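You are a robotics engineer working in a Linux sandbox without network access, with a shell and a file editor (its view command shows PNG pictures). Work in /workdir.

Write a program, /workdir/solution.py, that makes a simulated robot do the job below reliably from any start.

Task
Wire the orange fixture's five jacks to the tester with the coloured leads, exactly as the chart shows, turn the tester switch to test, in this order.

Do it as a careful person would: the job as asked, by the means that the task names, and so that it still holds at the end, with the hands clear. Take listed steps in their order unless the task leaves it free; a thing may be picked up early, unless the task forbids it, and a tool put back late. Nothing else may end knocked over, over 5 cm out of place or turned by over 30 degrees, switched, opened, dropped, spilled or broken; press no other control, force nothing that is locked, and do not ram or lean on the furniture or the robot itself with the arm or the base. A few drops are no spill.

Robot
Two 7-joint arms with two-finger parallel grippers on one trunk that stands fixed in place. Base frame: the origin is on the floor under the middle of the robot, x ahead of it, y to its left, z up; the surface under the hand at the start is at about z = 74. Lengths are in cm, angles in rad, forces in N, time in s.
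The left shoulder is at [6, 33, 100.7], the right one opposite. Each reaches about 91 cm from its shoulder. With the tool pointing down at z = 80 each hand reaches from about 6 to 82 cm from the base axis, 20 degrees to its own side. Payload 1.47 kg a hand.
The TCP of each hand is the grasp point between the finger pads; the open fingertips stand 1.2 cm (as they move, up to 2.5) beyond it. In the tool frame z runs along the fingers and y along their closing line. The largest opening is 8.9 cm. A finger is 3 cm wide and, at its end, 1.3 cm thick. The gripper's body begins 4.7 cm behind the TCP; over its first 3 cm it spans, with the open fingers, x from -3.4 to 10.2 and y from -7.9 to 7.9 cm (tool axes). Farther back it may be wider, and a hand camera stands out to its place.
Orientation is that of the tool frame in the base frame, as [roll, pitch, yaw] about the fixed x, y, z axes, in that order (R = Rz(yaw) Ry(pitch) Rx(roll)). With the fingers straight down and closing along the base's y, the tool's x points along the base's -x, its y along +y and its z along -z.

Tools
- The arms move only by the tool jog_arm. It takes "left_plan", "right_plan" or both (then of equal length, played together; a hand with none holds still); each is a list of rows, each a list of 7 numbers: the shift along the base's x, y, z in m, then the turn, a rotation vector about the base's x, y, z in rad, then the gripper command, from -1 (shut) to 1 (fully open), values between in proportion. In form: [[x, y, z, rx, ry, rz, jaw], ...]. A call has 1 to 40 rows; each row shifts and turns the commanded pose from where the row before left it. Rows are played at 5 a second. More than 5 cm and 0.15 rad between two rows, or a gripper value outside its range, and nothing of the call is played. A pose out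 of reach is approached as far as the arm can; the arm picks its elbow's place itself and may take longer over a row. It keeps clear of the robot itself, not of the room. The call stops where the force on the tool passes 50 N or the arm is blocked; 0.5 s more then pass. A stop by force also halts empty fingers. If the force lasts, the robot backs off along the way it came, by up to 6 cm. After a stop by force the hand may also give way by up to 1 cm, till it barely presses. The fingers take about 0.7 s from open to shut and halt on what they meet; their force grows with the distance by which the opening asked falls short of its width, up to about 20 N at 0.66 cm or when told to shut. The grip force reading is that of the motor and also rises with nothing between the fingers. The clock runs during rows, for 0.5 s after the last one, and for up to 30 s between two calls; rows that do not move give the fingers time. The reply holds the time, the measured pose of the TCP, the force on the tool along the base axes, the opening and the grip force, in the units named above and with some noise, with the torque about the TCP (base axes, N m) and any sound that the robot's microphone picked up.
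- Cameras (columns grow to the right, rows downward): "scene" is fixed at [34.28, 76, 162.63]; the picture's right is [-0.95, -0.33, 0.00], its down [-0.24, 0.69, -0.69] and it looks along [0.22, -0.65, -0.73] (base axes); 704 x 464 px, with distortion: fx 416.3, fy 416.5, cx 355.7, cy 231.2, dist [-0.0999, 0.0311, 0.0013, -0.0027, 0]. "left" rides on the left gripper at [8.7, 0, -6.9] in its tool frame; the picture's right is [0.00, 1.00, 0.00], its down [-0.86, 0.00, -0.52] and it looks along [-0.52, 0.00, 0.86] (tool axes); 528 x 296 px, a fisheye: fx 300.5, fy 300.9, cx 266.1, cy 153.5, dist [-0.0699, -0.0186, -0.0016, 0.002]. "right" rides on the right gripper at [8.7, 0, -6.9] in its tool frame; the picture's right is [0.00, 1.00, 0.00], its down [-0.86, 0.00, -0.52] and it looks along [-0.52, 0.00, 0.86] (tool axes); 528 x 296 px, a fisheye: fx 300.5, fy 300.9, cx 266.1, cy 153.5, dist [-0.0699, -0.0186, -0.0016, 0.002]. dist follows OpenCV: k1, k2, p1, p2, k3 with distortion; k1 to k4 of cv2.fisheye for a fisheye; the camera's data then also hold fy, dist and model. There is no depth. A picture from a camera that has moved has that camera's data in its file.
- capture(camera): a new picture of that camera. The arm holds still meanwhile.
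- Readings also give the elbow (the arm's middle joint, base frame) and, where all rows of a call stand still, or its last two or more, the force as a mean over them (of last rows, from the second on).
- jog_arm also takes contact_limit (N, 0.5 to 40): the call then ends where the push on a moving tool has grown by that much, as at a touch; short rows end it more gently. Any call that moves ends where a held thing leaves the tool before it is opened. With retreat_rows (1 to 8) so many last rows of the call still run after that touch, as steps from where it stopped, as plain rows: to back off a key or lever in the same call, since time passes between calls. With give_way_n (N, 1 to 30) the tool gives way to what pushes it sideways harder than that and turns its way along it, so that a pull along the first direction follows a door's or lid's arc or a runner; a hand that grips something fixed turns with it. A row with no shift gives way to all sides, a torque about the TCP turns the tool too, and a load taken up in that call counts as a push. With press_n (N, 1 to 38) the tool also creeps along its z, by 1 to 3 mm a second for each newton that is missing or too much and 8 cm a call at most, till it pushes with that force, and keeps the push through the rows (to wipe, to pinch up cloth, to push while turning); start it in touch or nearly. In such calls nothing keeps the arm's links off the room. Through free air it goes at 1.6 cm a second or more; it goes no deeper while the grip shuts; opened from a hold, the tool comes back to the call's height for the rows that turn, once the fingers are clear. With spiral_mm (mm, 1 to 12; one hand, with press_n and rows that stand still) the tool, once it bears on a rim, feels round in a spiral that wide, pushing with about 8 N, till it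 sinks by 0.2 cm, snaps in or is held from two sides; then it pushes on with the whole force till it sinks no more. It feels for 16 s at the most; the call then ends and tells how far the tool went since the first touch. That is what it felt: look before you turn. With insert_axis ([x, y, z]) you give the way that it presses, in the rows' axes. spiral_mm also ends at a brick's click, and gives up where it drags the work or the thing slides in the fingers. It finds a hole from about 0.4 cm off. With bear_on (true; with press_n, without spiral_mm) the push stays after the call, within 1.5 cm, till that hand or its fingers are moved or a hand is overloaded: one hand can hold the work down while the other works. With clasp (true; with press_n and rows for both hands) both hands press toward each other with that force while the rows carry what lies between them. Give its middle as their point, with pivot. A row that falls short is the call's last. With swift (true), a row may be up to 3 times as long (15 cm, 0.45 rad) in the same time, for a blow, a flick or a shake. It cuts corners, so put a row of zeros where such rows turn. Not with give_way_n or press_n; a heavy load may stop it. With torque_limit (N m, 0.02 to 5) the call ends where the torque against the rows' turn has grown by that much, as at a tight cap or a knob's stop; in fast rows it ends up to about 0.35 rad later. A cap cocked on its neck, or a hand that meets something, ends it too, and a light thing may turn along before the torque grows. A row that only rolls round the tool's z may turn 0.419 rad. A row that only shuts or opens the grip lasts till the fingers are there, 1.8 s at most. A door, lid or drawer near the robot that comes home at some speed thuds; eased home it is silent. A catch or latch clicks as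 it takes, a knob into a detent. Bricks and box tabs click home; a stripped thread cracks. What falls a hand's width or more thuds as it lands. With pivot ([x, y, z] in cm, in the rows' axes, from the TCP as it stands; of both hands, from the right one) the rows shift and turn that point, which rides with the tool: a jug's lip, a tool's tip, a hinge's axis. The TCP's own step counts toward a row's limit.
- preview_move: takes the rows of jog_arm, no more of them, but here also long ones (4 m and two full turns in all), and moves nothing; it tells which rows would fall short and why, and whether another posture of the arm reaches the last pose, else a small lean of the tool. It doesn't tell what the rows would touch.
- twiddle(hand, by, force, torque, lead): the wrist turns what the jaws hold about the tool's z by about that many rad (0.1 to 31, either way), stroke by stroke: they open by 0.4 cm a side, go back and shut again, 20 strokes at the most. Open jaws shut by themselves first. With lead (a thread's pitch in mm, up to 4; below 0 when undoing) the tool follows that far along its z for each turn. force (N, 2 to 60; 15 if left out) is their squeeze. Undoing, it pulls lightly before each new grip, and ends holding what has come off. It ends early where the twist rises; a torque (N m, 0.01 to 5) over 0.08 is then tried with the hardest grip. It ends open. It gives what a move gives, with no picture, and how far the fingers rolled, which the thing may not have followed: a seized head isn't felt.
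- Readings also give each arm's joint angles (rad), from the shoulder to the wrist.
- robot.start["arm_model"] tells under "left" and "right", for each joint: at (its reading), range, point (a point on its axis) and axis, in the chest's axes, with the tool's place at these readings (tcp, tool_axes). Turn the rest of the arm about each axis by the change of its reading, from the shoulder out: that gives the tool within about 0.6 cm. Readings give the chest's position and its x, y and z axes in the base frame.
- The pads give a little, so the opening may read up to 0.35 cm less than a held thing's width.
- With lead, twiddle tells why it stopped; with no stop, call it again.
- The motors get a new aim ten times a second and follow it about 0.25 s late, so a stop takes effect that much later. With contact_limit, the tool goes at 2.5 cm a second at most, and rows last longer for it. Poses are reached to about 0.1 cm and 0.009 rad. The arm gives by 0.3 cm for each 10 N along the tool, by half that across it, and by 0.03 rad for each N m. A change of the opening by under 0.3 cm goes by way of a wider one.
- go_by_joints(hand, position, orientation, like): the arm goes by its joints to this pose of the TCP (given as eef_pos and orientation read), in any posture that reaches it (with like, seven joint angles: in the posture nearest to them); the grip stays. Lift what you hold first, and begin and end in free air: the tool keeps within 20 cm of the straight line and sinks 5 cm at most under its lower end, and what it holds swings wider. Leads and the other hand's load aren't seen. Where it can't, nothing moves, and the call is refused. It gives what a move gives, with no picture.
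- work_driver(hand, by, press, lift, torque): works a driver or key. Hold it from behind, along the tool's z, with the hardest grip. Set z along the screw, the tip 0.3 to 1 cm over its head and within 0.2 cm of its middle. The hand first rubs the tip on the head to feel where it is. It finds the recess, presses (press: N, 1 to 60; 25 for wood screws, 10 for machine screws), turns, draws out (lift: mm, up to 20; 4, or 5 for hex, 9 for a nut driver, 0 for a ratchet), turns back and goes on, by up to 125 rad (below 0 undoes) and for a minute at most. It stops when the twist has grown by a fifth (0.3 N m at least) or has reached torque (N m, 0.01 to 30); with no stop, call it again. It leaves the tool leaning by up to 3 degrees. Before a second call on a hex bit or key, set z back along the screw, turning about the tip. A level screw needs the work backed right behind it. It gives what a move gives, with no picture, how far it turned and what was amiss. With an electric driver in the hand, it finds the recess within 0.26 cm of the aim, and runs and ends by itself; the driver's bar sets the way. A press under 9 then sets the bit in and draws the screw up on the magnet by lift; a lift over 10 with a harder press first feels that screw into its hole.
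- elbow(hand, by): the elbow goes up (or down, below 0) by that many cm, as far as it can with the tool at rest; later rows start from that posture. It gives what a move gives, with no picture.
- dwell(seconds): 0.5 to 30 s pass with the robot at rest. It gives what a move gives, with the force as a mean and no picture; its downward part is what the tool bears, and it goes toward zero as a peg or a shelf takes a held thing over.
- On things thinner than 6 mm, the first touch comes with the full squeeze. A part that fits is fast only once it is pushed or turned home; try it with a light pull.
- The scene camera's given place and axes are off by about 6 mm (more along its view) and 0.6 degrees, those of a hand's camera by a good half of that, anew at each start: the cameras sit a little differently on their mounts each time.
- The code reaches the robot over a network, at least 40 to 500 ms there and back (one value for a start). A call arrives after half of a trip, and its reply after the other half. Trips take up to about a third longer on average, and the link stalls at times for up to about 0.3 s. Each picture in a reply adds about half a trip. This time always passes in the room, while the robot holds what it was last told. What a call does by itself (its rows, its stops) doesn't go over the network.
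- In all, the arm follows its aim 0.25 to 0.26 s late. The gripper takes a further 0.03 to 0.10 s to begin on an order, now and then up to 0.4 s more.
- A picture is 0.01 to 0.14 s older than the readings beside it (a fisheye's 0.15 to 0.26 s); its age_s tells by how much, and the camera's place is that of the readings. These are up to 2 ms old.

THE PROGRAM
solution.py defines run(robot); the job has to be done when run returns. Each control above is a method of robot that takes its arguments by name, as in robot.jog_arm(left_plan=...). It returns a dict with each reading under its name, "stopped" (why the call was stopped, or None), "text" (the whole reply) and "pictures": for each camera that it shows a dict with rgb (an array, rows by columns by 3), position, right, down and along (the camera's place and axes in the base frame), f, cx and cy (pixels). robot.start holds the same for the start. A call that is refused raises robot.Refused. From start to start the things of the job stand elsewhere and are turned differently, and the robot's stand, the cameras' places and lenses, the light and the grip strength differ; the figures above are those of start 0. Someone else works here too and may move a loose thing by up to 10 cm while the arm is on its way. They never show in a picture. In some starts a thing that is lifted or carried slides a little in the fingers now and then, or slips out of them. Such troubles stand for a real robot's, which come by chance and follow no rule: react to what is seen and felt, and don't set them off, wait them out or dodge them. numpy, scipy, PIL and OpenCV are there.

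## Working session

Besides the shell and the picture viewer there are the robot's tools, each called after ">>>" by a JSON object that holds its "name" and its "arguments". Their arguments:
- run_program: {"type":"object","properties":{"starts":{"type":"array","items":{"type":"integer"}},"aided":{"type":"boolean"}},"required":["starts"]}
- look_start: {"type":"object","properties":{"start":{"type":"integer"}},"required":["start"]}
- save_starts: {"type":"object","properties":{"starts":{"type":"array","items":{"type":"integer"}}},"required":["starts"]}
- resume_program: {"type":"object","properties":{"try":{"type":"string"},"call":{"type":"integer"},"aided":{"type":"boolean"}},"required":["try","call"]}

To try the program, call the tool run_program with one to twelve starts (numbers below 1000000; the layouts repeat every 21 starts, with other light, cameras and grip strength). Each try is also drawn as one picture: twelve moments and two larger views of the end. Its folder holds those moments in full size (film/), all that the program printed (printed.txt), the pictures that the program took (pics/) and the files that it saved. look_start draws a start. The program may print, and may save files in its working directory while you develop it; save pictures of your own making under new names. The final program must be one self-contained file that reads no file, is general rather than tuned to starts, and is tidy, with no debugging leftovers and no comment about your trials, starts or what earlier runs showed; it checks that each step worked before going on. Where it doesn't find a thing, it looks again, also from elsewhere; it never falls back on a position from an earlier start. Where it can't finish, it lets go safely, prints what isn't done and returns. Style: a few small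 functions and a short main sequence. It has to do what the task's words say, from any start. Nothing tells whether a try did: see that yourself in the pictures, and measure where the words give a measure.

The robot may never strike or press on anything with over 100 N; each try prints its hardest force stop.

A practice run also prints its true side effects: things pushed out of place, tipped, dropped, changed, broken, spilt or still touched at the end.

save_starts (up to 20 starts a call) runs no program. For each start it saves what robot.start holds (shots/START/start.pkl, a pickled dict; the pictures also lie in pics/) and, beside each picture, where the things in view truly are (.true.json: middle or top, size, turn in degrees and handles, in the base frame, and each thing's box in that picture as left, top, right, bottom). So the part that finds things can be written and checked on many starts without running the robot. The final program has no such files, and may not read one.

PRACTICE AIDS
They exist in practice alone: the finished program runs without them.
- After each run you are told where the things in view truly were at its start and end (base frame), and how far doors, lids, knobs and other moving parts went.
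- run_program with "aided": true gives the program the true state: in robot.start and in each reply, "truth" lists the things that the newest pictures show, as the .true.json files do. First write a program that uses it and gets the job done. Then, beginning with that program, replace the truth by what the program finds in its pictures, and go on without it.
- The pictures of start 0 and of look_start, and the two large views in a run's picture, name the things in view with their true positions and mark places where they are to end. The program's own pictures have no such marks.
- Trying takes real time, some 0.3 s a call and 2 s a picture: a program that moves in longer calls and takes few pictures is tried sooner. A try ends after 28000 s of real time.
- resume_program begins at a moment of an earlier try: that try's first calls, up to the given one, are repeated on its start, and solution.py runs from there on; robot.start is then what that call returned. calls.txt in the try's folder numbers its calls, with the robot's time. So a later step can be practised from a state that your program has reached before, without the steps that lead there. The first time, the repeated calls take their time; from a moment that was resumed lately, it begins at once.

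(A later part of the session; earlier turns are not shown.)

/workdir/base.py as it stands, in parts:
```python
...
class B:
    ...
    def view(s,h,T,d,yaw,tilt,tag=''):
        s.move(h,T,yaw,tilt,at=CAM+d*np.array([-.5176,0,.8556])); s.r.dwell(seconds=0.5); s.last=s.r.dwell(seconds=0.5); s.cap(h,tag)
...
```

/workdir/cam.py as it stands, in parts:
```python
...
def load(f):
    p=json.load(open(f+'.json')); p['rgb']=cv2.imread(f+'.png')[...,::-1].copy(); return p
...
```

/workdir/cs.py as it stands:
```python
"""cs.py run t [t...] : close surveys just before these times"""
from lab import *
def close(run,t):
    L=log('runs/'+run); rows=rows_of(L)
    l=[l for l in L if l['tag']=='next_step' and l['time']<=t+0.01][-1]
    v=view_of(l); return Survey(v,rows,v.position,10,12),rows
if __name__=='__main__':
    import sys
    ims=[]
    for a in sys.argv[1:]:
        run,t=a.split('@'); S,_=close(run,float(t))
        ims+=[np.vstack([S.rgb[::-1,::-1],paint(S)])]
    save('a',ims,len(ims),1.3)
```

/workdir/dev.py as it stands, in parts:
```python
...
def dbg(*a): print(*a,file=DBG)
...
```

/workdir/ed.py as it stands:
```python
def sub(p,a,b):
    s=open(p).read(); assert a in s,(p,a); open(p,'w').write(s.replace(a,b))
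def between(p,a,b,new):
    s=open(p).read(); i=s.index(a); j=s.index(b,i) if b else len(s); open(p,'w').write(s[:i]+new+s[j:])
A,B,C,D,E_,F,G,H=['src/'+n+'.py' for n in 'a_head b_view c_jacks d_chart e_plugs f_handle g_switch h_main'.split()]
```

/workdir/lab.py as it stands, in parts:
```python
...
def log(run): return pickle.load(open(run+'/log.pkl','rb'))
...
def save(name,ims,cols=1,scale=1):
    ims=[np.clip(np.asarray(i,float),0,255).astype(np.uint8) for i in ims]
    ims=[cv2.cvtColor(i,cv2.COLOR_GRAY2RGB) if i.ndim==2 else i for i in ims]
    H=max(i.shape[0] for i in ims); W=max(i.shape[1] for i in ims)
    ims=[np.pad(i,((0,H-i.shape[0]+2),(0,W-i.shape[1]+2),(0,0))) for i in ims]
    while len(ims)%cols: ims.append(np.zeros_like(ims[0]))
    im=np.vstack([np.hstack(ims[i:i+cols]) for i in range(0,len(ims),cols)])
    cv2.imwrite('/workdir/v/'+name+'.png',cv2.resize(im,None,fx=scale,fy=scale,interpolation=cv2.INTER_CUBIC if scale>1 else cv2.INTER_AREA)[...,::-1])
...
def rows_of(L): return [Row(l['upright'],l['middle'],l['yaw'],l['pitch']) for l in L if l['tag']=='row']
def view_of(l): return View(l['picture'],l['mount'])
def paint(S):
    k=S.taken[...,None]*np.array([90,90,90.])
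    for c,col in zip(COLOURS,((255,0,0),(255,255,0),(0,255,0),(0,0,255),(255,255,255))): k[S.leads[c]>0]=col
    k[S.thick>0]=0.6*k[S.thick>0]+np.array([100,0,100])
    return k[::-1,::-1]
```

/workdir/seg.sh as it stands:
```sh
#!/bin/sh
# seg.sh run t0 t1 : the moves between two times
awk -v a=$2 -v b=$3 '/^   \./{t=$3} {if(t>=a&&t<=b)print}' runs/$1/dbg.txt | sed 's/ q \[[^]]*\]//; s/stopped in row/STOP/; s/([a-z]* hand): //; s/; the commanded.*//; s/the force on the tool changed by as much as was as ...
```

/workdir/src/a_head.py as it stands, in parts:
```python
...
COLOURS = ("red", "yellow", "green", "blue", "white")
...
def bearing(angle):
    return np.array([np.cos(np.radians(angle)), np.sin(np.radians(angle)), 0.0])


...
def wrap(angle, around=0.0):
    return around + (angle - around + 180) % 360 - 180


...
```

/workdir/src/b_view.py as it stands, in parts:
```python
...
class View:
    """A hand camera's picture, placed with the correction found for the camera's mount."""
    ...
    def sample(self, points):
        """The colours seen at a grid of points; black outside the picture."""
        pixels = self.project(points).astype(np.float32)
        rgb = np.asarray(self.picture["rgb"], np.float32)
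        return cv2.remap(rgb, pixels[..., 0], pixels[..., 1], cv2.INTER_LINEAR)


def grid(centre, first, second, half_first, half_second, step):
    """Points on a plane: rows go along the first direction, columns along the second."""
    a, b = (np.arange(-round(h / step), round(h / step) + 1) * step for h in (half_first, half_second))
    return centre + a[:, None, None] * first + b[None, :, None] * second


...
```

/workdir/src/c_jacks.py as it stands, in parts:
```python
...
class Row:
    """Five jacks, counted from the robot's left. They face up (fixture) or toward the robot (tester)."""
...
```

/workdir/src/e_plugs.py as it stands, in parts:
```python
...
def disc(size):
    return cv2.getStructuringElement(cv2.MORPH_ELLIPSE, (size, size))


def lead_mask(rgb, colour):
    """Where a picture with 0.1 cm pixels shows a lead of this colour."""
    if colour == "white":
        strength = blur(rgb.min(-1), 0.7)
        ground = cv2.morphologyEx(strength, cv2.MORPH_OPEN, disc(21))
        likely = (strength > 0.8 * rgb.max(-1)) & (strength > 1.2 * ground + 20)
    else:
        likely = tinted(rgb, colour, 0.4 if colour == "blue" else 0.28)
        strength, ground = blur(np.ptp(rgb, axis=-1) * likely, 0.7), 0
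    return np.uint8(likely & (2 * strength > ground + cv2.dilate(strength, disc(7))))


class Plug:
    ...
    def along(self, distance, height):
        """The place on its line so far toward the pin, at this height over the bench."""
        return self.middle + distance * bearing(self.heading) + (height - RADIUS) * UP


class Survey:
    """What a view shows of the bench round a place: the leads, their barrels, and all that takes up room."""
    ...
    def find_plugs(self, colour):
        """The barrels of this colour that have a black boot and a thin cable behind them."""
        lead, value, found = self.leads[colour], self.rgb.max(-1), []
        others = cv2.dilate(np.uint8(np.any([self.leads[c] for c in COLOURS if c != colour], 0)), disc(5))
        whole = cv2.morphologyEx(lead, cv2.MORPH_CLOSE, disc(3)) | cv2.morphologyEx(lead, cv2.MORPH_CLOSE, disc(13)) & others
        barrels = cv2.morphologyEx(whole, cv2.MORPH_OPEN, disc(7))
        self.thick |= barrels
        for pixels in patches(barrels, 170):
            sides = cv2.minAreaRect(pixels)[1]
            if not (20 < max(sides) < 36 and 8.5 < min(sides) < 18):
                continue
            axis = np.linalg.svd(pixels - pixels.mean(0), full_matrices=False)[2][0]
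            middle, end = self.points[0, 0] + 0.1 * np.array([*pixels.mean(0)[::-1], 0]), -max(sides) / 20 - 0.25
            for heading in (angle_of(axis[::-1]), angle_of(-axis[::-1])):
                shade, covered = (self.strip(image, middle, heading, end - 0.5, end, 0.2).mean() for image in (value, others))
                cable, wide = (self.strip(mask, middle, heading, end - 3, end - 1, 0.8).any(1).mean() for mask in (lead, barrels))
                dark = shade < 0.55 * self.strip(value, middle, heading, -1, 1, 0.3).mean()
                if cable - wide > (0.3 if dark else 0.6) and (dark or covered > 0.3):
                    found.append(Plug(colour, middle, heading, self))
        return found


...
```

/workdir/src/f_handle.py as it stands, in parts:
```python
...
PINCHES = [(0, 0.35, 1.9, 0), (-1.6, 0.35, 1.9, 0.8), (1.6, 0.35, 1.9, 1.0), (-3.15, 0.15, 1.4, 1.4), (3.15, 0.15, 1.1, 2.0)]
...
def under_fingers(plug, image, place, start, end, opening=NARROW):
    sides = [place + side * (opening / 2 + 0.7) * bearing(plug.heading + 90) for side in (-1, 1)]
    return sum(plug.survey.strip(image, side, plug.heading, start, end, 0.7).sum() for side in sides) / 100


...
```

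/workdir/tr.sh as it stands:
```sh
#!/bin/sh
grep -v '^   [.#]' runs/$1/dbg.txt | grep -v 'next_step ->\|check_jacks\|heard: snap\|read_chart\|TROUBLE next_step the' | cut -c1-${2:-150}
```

```bash
cd /workdir && python3 cs.py 022_start71@441 022_start74@402 022_start78@376 022_start78@510; ./seg.sh 022_start69 262 280 | grep -v '#'; ./seg.sh 022_start78 385 394 | grep -v '#'; ./seg.sh 022_start78 420 426 | grep -v '#';  ./seg.sh 022_start71 452 459 | grep -v '#'; ./tr.sh 022_start68 150 | awk '$1>380 && $1<560'
```

```text
   . r 263.9 [ 61.62 -15.28  80.15] y0 t15 F [-0.6  0.5  0.2] w 1.23 
   . r 265.3 [ 63.13 -15.3   80.21] y0 t15 F [0.2 0.1 0.8] w 1.23 
   . r 270.1 [ 65.2  -15.32  80.1 ] y0 t11 F [-0.4  0.6 -1. ] w 1.23 STOP 5 it sank and bears again, or is held from two sides
   ! heard: snap
   . r 273.6 [ 65.3  -15.32  79.97] y0 t10 F [ 0.  -1.4 -0.8] w 1.23 STOP 14 contact
   . r 274.8 [ 65.31 -15.33  80.08] y0 t11 F [0.1 0.2 0. ] w 2.63 
   . r 275.9 [ 64.08 -15.38  85.92] y0 t11 F [-0.2 -0.1  0.3] w 2.63 
   . r 276.9 [ 64.13 -15.46  89.43] y-0 t11 F [-0.5 -0.1 -0.4] w 2.63 
   . r 279.4 [54.31 -6.93 88.82] y0 t45 F [-0.1  0.5  0.5] w 8.89 
   . l 385.3 [57.13 39.98 85.63] y88 t-0 F [ 0.6 -0.2 -0.5] w 1.12 
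   . l 388.8 [57.12 39.92 79.05] y88 t-0 F [-0.4  0.1  0.4] w 1.12 
   . l 390.9 [57.15 40.15 76.92] y88 t0 F [-0.2  0.6  1. ] w 1.07 STOP 5 contact
   . l 392.2 [57.13 40.04 76.92] y88 t0 F [0.4 0.4 2.1] w 0.31 
   . l 393.4 [57.22 40.07 79.2 ] y88 t1 F [-0.2  0.5  1.5] w 0.01 STOP 2 the held thing left the tool
393.4 TROUBLE shift the left hand was STOP 2 the held thing left the tool
393.4 TROUBLE next_step the left hand was STOP 2 the held thing left the tool
   . l 420.5 [57.24 39.56 79.04] y86 t0 F [ 0.2 -0.8 -0.5] w 1.14 
   . l 422.6 [57.45 39.78 77.08] y86 t-0 F [0.1 1.1 2.8] w 1.14 STOP 5 contact
   . l 424.1 [57.41 39.58 77.16] y86 t-0 F [-0.5  1.   4.8] w 0.0 
   . l 425.9 [57.43 39.65 77.22] y86 t-0 F [-0.6  0.9  0.6] w 2.0 
425.9 TROUBLE shift the white plug did not come between the fingers
425.9 TROUBLE next_step the white plug did not come between the fingers
   . l 453.3 [55.91 35.24 79.02] y97 t-0 F [-0.6 -0.2  0.8] w 1.03 
   . l 455.2 [56.01 35.37 77.04] y97 t-0 F [-0.4  0.7  2.5] w 1.03 STOP 5 contact
   . l 456.7 [56.05 35.24 77.15] y97 t-0 F [0.4 0.8 4.5] w 0.0 
   . l 458.5 [56.04 35.24 77.29] y97 t-0 F [-1.1  1.9  3.2] w 1.99 
458.5 TROUBLE shift the white plug did not come between the fingers
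458.5 TROUBLE next_step the white plug did not come between the fingers
385.4 find_plugs -> white@[56.1, 28.8],92 blue@[47.9, 28.0],91 green@[57.7, 32.9],103 yellow@[45.3, 31.3],98 red@[54.1, 31.2],86
393.4 SHIFT fixture white@[56.0, 29.1],91 crowd 1.01
393.4 free_place -> [50.52 34.39 74.6 ]
421.6 find_plugs -> white@[50.3, 34.3],91 blue@[47.9, 28.0],88 green@[57.8, 33.3],110 yellow@[45.4, 31.2],99 red@[53.9, 31.2],88
436.6 find_plugs -> white@[50.3, 34.3],91 blue@[47.9, 28.0],89 green@[57.8, 33.3],111 yellow@[45.4, 31.2],98 red@[53.9, 31.2],88
444.7 PLUG_IN fixture white@[50.3, 34.4],91 crowd 0.00
480.1 find_plugs -> blue@[47.9, 28.0],88
491.0 SHIFT fixture blue@[48.0, 28.1],90 crowd 0.62
491.0 free_place -> [56.52 23.39 74.6 ]
519.4 find_plugs -> blue@[56.7, 24.6],72
535.6 find_plugs -> blue@[56.7, 24.6],72
544.2 PLUG_IN fixture blue@[56.6, 24.4],72 crowd 0.00
```

View /workdir/v/a.png

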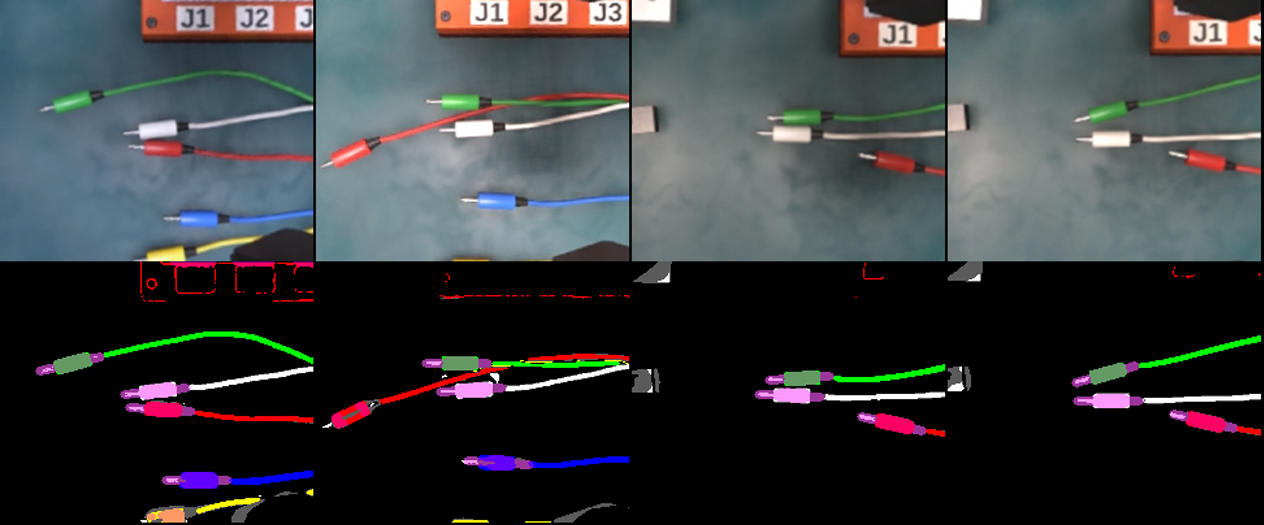

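```bash
cd /workdir && ./tr.sh 022_start69 100 | grep -v 'find_\|free_' | awk '$1>270'; python3 - <<'E'
import re,glob,collections
for st in('tester','fixture'):
    c=collections.Counter()
    for f in glob.glob('runs/02[12]*/dbg.txt'):
        for l in open(f):
            if 'check_jacks '+st in l:
                for v in re.findall(r':(-?[\d.]+)',l): c[round(float(v),2)]+=1
    print(st,sorted(c.items()))
E
grep -h 'check_jacks' runs/021_start60/dbg.txt | sed -n 9,14p
python3 - <<'E'
from lab import *
L=log('runs/022_start68'); rows=rows_of(L)
ims=[]
for l in L:
    if l['tag']=='next_step' and (425<l['time']<445 or 522<l['time']<532):
        v=view_of(l); S=Survey(v,rows,v.position,10,10); print(l['time'],[(p.colour,p.middle[:2].round(1)) for p in S.plugs])
        ims+=[np.vstack([S.rgb[::-1,::-1],paint(S)])]
save('a',ims,len(ims),1.3)
E
```

```text
298.3 SHIFT fixture white@[56.7, 38.2],87 crowd 2.22
335.3 PLUG_IN fixture white@[53.0, 37.2],91 crowd 0.00
383.6 SHIFT fixture blue@[47.0, 28.3],94 crowd 1.02
419.5 SHIFT fixture blue@[51.1, 28.6],76 crowd 0.70
454.5 PLUG_IN fixture blue@[46.0, 26.7],87 crowd 0.00
505.2 PLUG_IN fixture green@[58.6, 34.9],87 crowd 0.00
546.9 PLUG_IN fixture yellow@[49.1, 31.9],98 crowd 0.00
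590.4 PLUG_IN fixture red@[54.3, 31.2],92 crowd 0.00
641.5 TURN_SWITCH right row [67.62 -6.84 77.88] 0.04 
tester [(-0.1, 24), (-0.05, 167), (0.0, 162), (0.05, 25), (0.2, 1), (0.35, 1), (0.4, 1)]
fixture [(-0.05, 2), (0.0, 30), (0.05, 110), (0.1, 104), (0.15, 31), (0.2, 4), (0.45, 1)]
   # 32 check_jacks
215.1 check_jacks tester green:-0.10 red:-0.05 white:-0.05 yellow:None blue:None
   # 36 check_jacks
254.3 check_jacks tester green:-0.10 red:-0.05 white:-0.05 yellow:-0.05 blue:None
   # 40 check_jacks
292.7 check_jacks tester green:-0.05 red:-0.05 white:0.00 yellow:0.00 blue:0.00
429.3 [('red', array([53.9, 31.2])), ('yellow', array([45.4, 31.3])), ('green', array([57.8, 33.4])), ('blue', array([48. , 27.9]))]
432.1 [('red', array([54. , 31.2])), ('yellow', array([45.4, 31.2])), ('blue', array([47.9, 28.1]))]
444.7 [('red', array([53.9, 31.2])), ('yellow', array([45.4, 31.3])), ('green', array([57.9, 33.4])), ('blue', array([47.9, 27.9]))]
528.0 [('red', array([53.9, 31.4])), ('green', array([57.5, 33.3]))]
530.6 [('red', array([53.9, 31.4])), ('yellow', array([45.4, 31.4])), ('green', array([57.5, 33.3]))]
```

View /workdir/v/a.png

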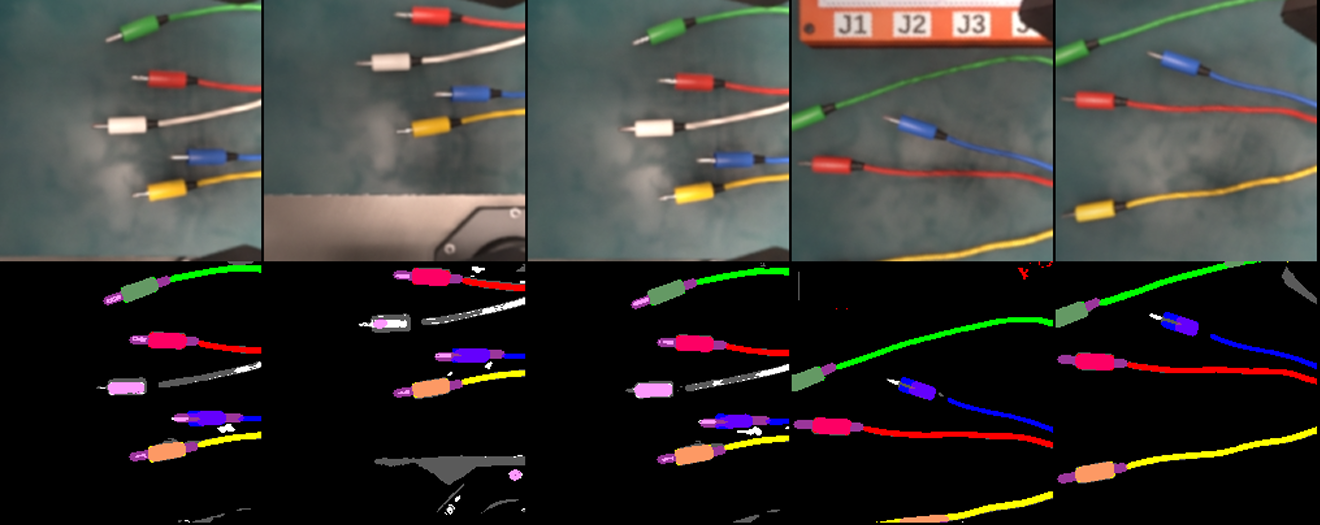

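```bash
cd /workdir && cat > bench.py <<'E'
"""How often the target is found in the logged close views, and plugs per far view."""
import sys,pickle
from multiprocessing import Pool
from lab import *
def one(run):
    L=log(run); rows=rows_of(L); out=[]
    for i,l in enumerate(L):
        if l['tag']=='next_step' and L[i-1]['tag']!='next_step':
            v=view_of(l); S=Survey(v,rows,v.position,12,12)
            out.append((run,i,'close',[(p.colour,*p.middle[:2],p.heading) for p in S.plugs],v.position[:2]))
        if l['tag']=='find_plugs':
            v=view_of(l); S=Survey(v,rows,v.position,18,22)
            out.append((run,i,'far',[(p.colour,*p.middle[:2],p.heading) for p in S.plugs],v.position[:2]))
    return out
if __name__=='__main__':
    cv2.setNumThreads(1)
    runs=[r for r in sorted(glob.glob('runs/0*')) if int(r[5:8])>=17 and glob.glob(r+'/log.pkl') and len(rows_of(log(r)))==2]
    res=sum(Pool(6).map(one,runs),[])
    pickle.dump(res,open('v/bench_'+sys.argv[1]+'.pkl','wb'))
    miss=[(r[0][5:],r[1]) for r in res if r[2]=='close' and not any(np.hypot(*(np.array(p[1:3])-r[4]))<1.2 for p in r[3])]
    print('close',sum(r[2]=='close' for r in res),'missed',miss)
    for k in('close','far'): print(k,{c:sum(p[0]==c for r in res if r[2]==k for p in r[3]) for c in COLOURS})
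    if len(sys.argv)>2:
        old={(r[0],r[1]):r for r in pickle.load(open('v/bench_'+sys.argv[2]+'.pkl','rb'))}; D=[]; new=[]; lost=[]
        for r in res:
            o=old.get((r[0],r[1]))
            if not o: continue
            for A_,B_,lst in((r,o,new),(o,r,lost)):
                for p in A_[3]:
                    m=[q for q in B_[3] if q[0]==p[0] and np.hypot(q[1]-p[1],q[2]-p[2])<1 and abs(wrap(q[3]-p[3]))<30]
                    if not m: lst.append((r[0][5:],r[1],p[0],round(p[1],1),round(p[2],1)))
                    elif lst is new and r[2]=='close': D.append([np.hypot(m[0][1]-p[1],m[0][2]-p[2]),abs(wrap(m[0][3]-p[3]))])
        print('diff',np.percentile(D,[50,90,99,100],axis=0).T,'new',len(new),'lost',len(lost)); pickle.dump((new,lost),open('v/diff.pkl','wb'))
E
nproc; time python3 bench.py base
python3 - <<'E'
from lab import *
import pickle
res=pickle.load(open('v/bench_base.pkl','rb')); import collections
st=collections.defaultdict(list); Ls={}
for r in res:
    if r[2]!='close': continue
    if r[0] not in Ls: Ls={r[0]:log(r[0])}
    l=Ls[r[0]][r[1]]; v=view_of(l)
    for c,x,y,h in r[3]:
        if c=='white':
            rgb=v.sample(grid(np.array([x,y,74.6]),bearing(h),bearing(h+90),1,0.3,0.1)).reshape(-1,3)
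            g=v.sample(grid(np.array([x,y,74.6]),bearing(h),bearing(h+90),4,4,0.2)).reshape(-1,3)
            st[r[0][5:],l['hand'][0]].append(np.r_[np.median(rgb,0),np.median(g,0)])
for k,v in st.items():
    m=np.median(v,0); 
    if m[:3].min()/m[:3].max()<0.88: print(k,m.round(),(m[:3].min()/m[:3].max()).round(2))
E
```

```text
Shell command timed out.
Tool interaction exceeded 880.0 seconds.
```

```bash

```

```text
(no output)
```

```bash
cd /workdir && pkill -f bench.py; nproc; free -g | head -2; timeout 100 python3 - <<'E'
import time
from lab import *
t=time.time(); L=log('runs/022_start68'); rows=rows_of(L); print(time.time()-t,len(L))
l=[l for l in L if l['tag']=='find_plugs'][0]; v=view_of(l)
for d in((12,12),(18,22)):
    t=time.time(); S=Survey(v,rows,v.position,*d); print(time.time()-t)
E
```

```text
2
               total        used        free      shared  buff/cache   available
Mem:               3           0           3           0           0           3
1.3479516506195068 94
0.2527434825897217
0.7026348114013672
```

```bash
cd /workdir && python3 - <<'E'
s=open('bench.py').read()
s=s.replace("from multiprocessing import Pool\n","").replace("    cv2.setNumThreads(1)\n","")
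s=s.replace("res=sum(Pool(6).map(one,runs),[])","res=sum(map(one,runs),[])").replace(" and len(rows_of(log(r)))==2]","]")
s=s.replace("out=[]\n","out=[]\n    if len(rows)!=2: return []\n    n=0\n",1).replace("        if l['tag']=='find_plugs':\n","        n+=l['tag']=='find_plugs'\n        if l['tag']=='find_plugs' and n%4==1:\n")
open('bench.py','w').write(s)
E
time timeout 500 python3 bench.py base
```

```text
close 387 missed [('017_start6', 57), ('021_start56', 36), ('021_start56', 41), ('022_start68', 50), ('022_start68', 55), ('022_start68', 59), ('022_start68', 63), ('022_start68', 69), ('022_start71', 49)]
close {'red': 233, 'yellow': 246, 'green': 216, 'blue': 222, 'white': 211}
far {'red': 142, 'yellow': 137, 'green': 107, 'blue': 120, 'white': 90}
real	4m34.527s
user	2m40.979s
sys	1m9.284s
```

```bash
cd /workdir && timeout 400 python3 - <<'E'
from lab import *
import pickle,collections
res=pickle.load(open('v/bench_base.pkl','rb'))
st=collections.defaultdict(list); Ls={}; crops=[]
for r in res:
    if r[2]!='close': continue
    if r[0] not in Ls: Ls={r[0]:log(r[0])}
    l=Ls[r[0]][r[1]]; v=view_of(l)
    crops.append(dict(run=r[0],i=r[1],picture=l['picture'],mount=l['mount'],rows=[(q['upright'],q['middle'],q['yaw'],q['pitch']) for q in Ls[r[0]] if q['tag']=='row'])) if (r[0][5:],r[1]) in [('017_start6',57),('022_start71',49)] or r[0][5:]=='022_start68' else None
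    for c,x,y,h in r[3]:
        if c in('white','blue'):
            rgb=v.sample(grid(np.array([x,y,74.6]),bearing(h),bearing(h+90),1,0.3,0.1)).reshape(-1,3)
            g=v.sample(grid(np.array([x,y,74.6]),bearing(h),bearing(h+90),4,4,0.2)).reshape(-1,3)
            st[c,r[0][5:],l['hand'][0]].append(np.r_[np.median(rgb,0),np.median(g,0)])
pickle.dump(crops,open('v/crops.pkl','wb'))
for k,v in st.items():
    m=np.median(v,0); ratio=m[:3].min()/m[:3].max()
    if ratio<0.87 if k[0]=='white' else ratio>0.42: print(k,m.round(),ratio.round(2))
ims=[]
for c in crops:
    if (c['run'][5:],c['i']) in [('017_start6',57),('022_start71',49),('022_start68',69),('022_start68',63)]:
        v=View(c['picture'],c['mount']); S=Survey(v,[Row(*q) for q in c['rows']],v.position,5,5)
        ims+=[np.vstack([S.rgb[::-1,::-1],paint(S)])]
save('a',ims,len(ims),2.5)
E
```

```text
('blue', '019_start39', 'r') [ 88. 121. 204.  77.  92.  95.] 0.43
('blue', '022_start63', 'r') [ 99. 129. 207.  83. 103. 105.] 0.48
('blue', '022_start68', 'l') [ 71.  99. 165.  98. 101.  96.] 0.43
```

View /workdir/v/a.png

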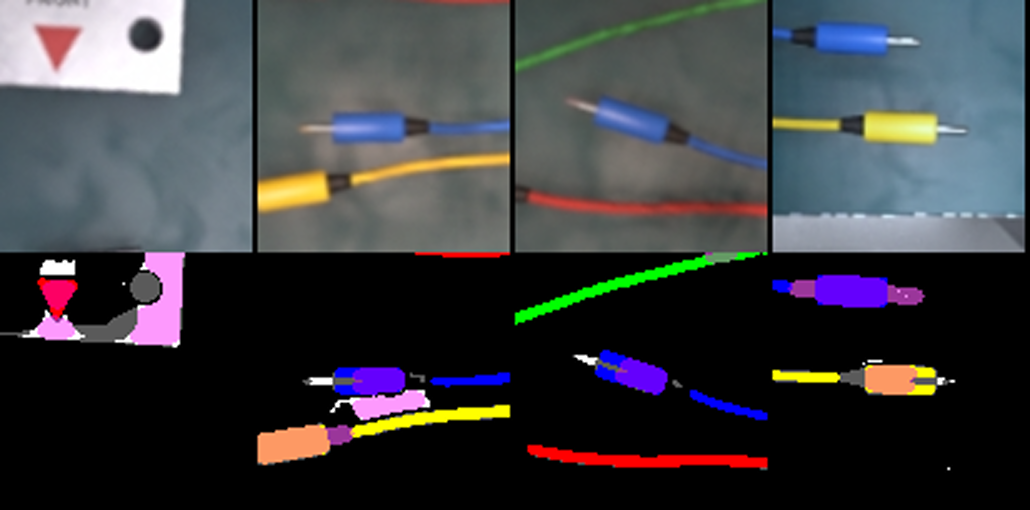

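```bash
cd /workdir && python3 - <<'E'
from ed import *
sub(E_,'''        ground = cv2.morphologyEx(strength, cv2.MORPH_OPEN, disc(21))
        likely = (strength > 0.8 * rgb.max(-1)) & (strength > 1.2 * ground + 20)''','''        ground = np.maximum(cv2.morphologyEx(strength, cv2.MORPH_OPEN, disc(21)), cv2.medianBlur(np.uint8(strength), 61))
        likely = (strength > 0.7 * rgb.max(-1)) & (strength > 1.2 * ground + 20)''')
sub(E_,"whole = cv2.morphologyEx(lead, cv2.MORPH_CLOSE, disc(3))","whole = cv2.morphologyEx(lead, cv2.MORPH_CLOSE, disc(7))")
E
mkdir -p v/srcb && cp src/*.py v/srcb/ && (timeout 550 python3 bench.py b base > v/bench_b.txt 2>&1; cat v/bench_b.txt)
```

```text
close 387 missed [('017_start6', 57), ('021_start56', 36), ('021_start56', 41), ('022_start65', 85), ('022_start65', 90), ('022_start65', 95), ('022_start65', 100), ('022_start65', 106)]
close {'red': 239, 'yellow': 248, 'green': 210, 'blue': 230, 'white': 211}
far {'red': 130, 'yellow': 141, 'green': 108, 'blue': 123, 'white': 91}
diff [[0.   0.04 0.16 0.39]
 [0.   0.65 3.03 9.59]] new 33 lost 26
```

```bash
cd /workdir && cat > dv.py <<'E'
from lab import *
import sys
new,lost=pickle.load(open('v/diff.pkl','rb')); lst=(new if sys.argv[1]=='new' else lost)
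print([(a[4:],i,c) for a,i,c,x,y in lst]); ims=[]; Ls={}
for run,i,c,x,y in lst[::max(1,-(-len(lst)//int(sys.argv[2])))]:
    if run not in Ls: Ls={run:log('runs/'+run)}
    L=Ls[run]; S=Survey(view_of(L[i]),rows_of(L),np.array([x,y]),7,7)
    ims+=[np.vstack([S.rgb[::-1,::-1][30:-30,20:-20],paint(S)[30:-30,20:-20]])]
save('a',ims,7,1.7)
E
timeout 300 python3 dv.py lost 14
```

```text
[('start33', 28, 'yellow'), ('start33', 110, 'yellow'), ('start38', 53, 'red'), ('start38', 53, 'red'), ('start38', 58, 'green'), ('start38', 74, 'green'), ('start38', 77, 'red'), ('start38', 77, 'red'), ('start38', 85, 'red'), ('start38', 85, 'red'), ('start38', 117, 'red'), ('start38', 117, 'red'), ('start38', 122, 'green'), ('start38', 125, 'red'), ('start38', 125, 'red'), ('start54', 34, 'green'), ('start54', 56, 'green'), ('start59', 49, 'white'), ('start64', 37, 'red'), ('start64', 37, 'red'), ('start65', 85, 'white'), ('start65', 90, 'white'), ('start65', 95, 'white'), ('start65', 100, 'white'), ('start65', 106, 'white'), ('start72', 64, 'green')]
```

View /workdir/v/a.png

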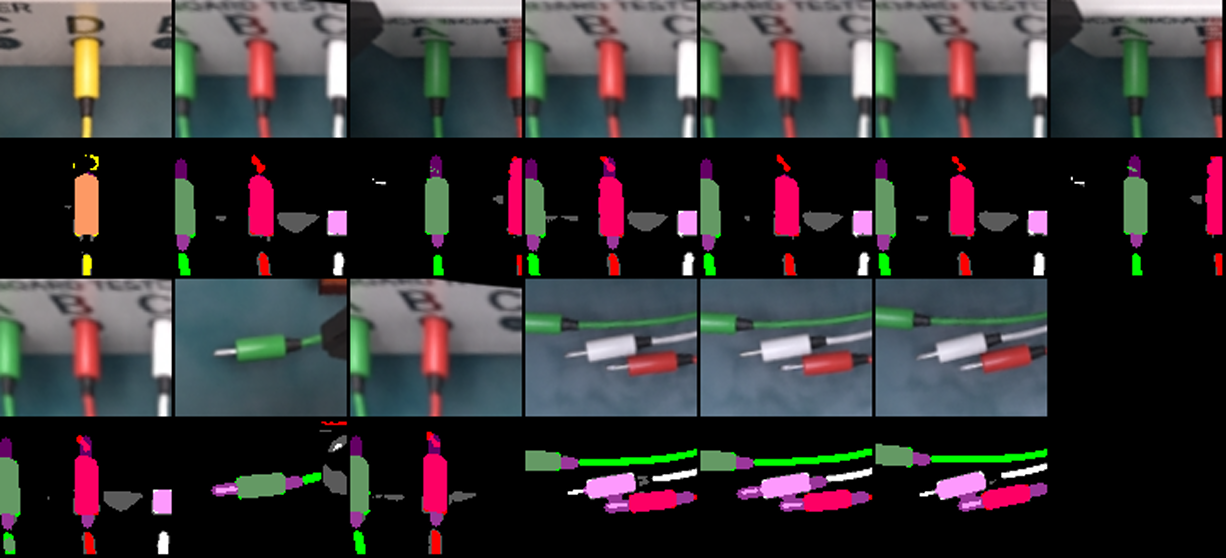

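```bash
cd /workdir && python3 - <<'E'
from ed import *
sub(E_,"whole = cv2.morphologyEx(lead, cv2.MORPH_CLOSE, disc(7)) | cv2.morphologyEx(lead, cv2.MORPH_CLOSE, disc(13)) & others",
"""glints = disc(3 if colour == "white" else 7)
        whole = cv2.morphologyEx(lead, cv2.MORPH_CLOSE, glints) | cv2.morphologyEx(lead, cv2.MORPH_CLOSE, disc(13)) & others""")
E
timeout 500 python3 - <<'E'
from lab import *
import re
out=[]
for run in sorted(glob.glob('runs/02[12]*')):
    L=log(run); rows=rows_of(L); lines=open(run+'/dbg.txt').read().split('\n')
    for k,l in enumerate(lines):
        m=re.match(r'([\d.]+) SHIFT (\w+) (\w+)@\[([\d.-]+), ([\d.-]+)\]',l)
        if not m or 'HOOK' in lines[k+1]: continue
        t=float(m[1]); v=view_of([q for q in L if q['tag']=='next_step' and q['time']<=t+.01][-1]); mid=np.array([float(m[4]),float(m[5])])
        S=Survey(v,rows,mid,12,12); ps=[p for p in S.plugs if p.colour==m[3]]
        if not ps: continue
        p=ps[0]; seq=[]
        for l2 in lines[k+1:]:
            if 'check_jacks' in l2: break
            seq.append(l2)
        i=[j for j,s in enumerate(seq) if 'free_place ->' in s][0]
        pos=np.array(re.search(r'\[([^\]]*)\]',seq[i+1])[1].split(),float)
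        off=(pos-p.middle)@bearing(p.heading); o,h,op,_=min(PINCHES,key=lambda q:abs(q[0]-off))
        tr=[s for s in seq if 'TROUBLE shift' in s]
        out.append((round(under_fingers(p,S.thick,p.along(o,0),-1.7,1.7,op),2),round(under_fingers(p,S.taken,p.along(o,0),-1.7,1.7,op),2),o,'ok' if not tr else tr[0].split()[6 if 'fingers did' in tr[0] else 8],run[-2:]))
for o in sorted(set(q[2] for q in out)): print(o,[(float(q[0]),float(q[1]),q[3]) for q in sorted(out) if q[2]==o])
E
```

```text
-3.15 [(0.0, 0.0, 'ok'), (0.0, 0.0, 'ok'), (0.0, 0.0, 'ok'), (0.0, 1.1, 'ok'), (0.0, 1.6, 'ok'), (0.02, 1.68, 'come'), (0.07, 0.07, 'ok'), (0.11, 0.48, 'ok'), (0.25, 2.07, 'not'), (0.34, 0.37, 'ok'), (0.57, 2.79, 'not'), (0.62, 3.17, 'not'), (0.66, 3.23, 'not'), (0.82, 3.21, 'not'), (0.83, 2.31, 'not'), (0.97, 3.16, 'not'), (1.18, 3.12, 'not')]
-1.6 [(0.0, 0.86, 'ok'), (0.0, 1.23, 'ok'), (0.0, 1.68, 'ok'), (0.0, 3.04, 'ok'), (0.01, 0.51, 'ok'), (1.5, 3.06, 'not'), (2.03, 4.03, 'not'), (2.08, 2.31, 'not'), (2.17, 3.95, 'not'), (2.32, 3.46, 'not'), (2.69, 3.73, 'not'), (2.83, 4.2, 'not')]
0 [(0.0, 0.14, 'ok'), (0.0, 0.48, 'ok'), (0.0, 0.78, 'ok'), (0.0, 0.78, 'ok'), (0.0, 1.07, 'ok'), (0.0, 1.16, 'ok'), (0.0, 1.2, 'ok'), (0.0, 1.31, 'ok'), (0.0, 1.4, 'ok'), (0.0, 1.42, 'ok'), (0.0, 1.47, 'ok'), (0.0, 1.49, 'ok'), (0.0, 1.6, 'ok'), (0.0, 1.6, 'ok'), (0.02, 0.34, 'ok'), (0.03, 0.04, 'ok'), (1.34, 2.39, 'not'), (1.81, 3.19, 'not'), (1.86, 3.31, 'not')]
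1.6 [(0.0, 0.0, 'ok'), (0.0, 0.0, 'ok'), (0.0, 0.0, 'ok'), (1.52, 2.24, 'not'), (2.56, 3.63, 'not'), (2.57, 3.56, 'not'), (2.74, 3.82, 'not')]
3.15 [(0.0, 0.0, 'ok'), (0.0, 0.0, 'ok'), (0.0, 0.0, 'ok'), (0.0, 0.0, 'ok'), (0.0, 0.0, 'ok'), (0.01, 0.01, 'ok'), (0.06, 0.81, 'ok'), (0.14, 0.16, 'ok'), (0.36, 0.39, 'ok'), (0.39, 0.39, 'in'), (0.53, 0.53, 'ok'), (0.79, 0.79, 'come'), (0.92, 0.92, 'come'), (0.93, 1.04, 'not'), (0.96, 0.96, 'come'), (1.16, 1.18, 'not'), (1.17, 1.26, 'not'), (1.6, 1.72, 'not'), (1.66, 1.78, 'not'), (1.7, 1.81, 'not'), (1.75, 2.14, 'not'), (2.46, 2.87, 'not'), (2.48, 2.95, 'not'), (2.5, 2.69, 'not')]
```

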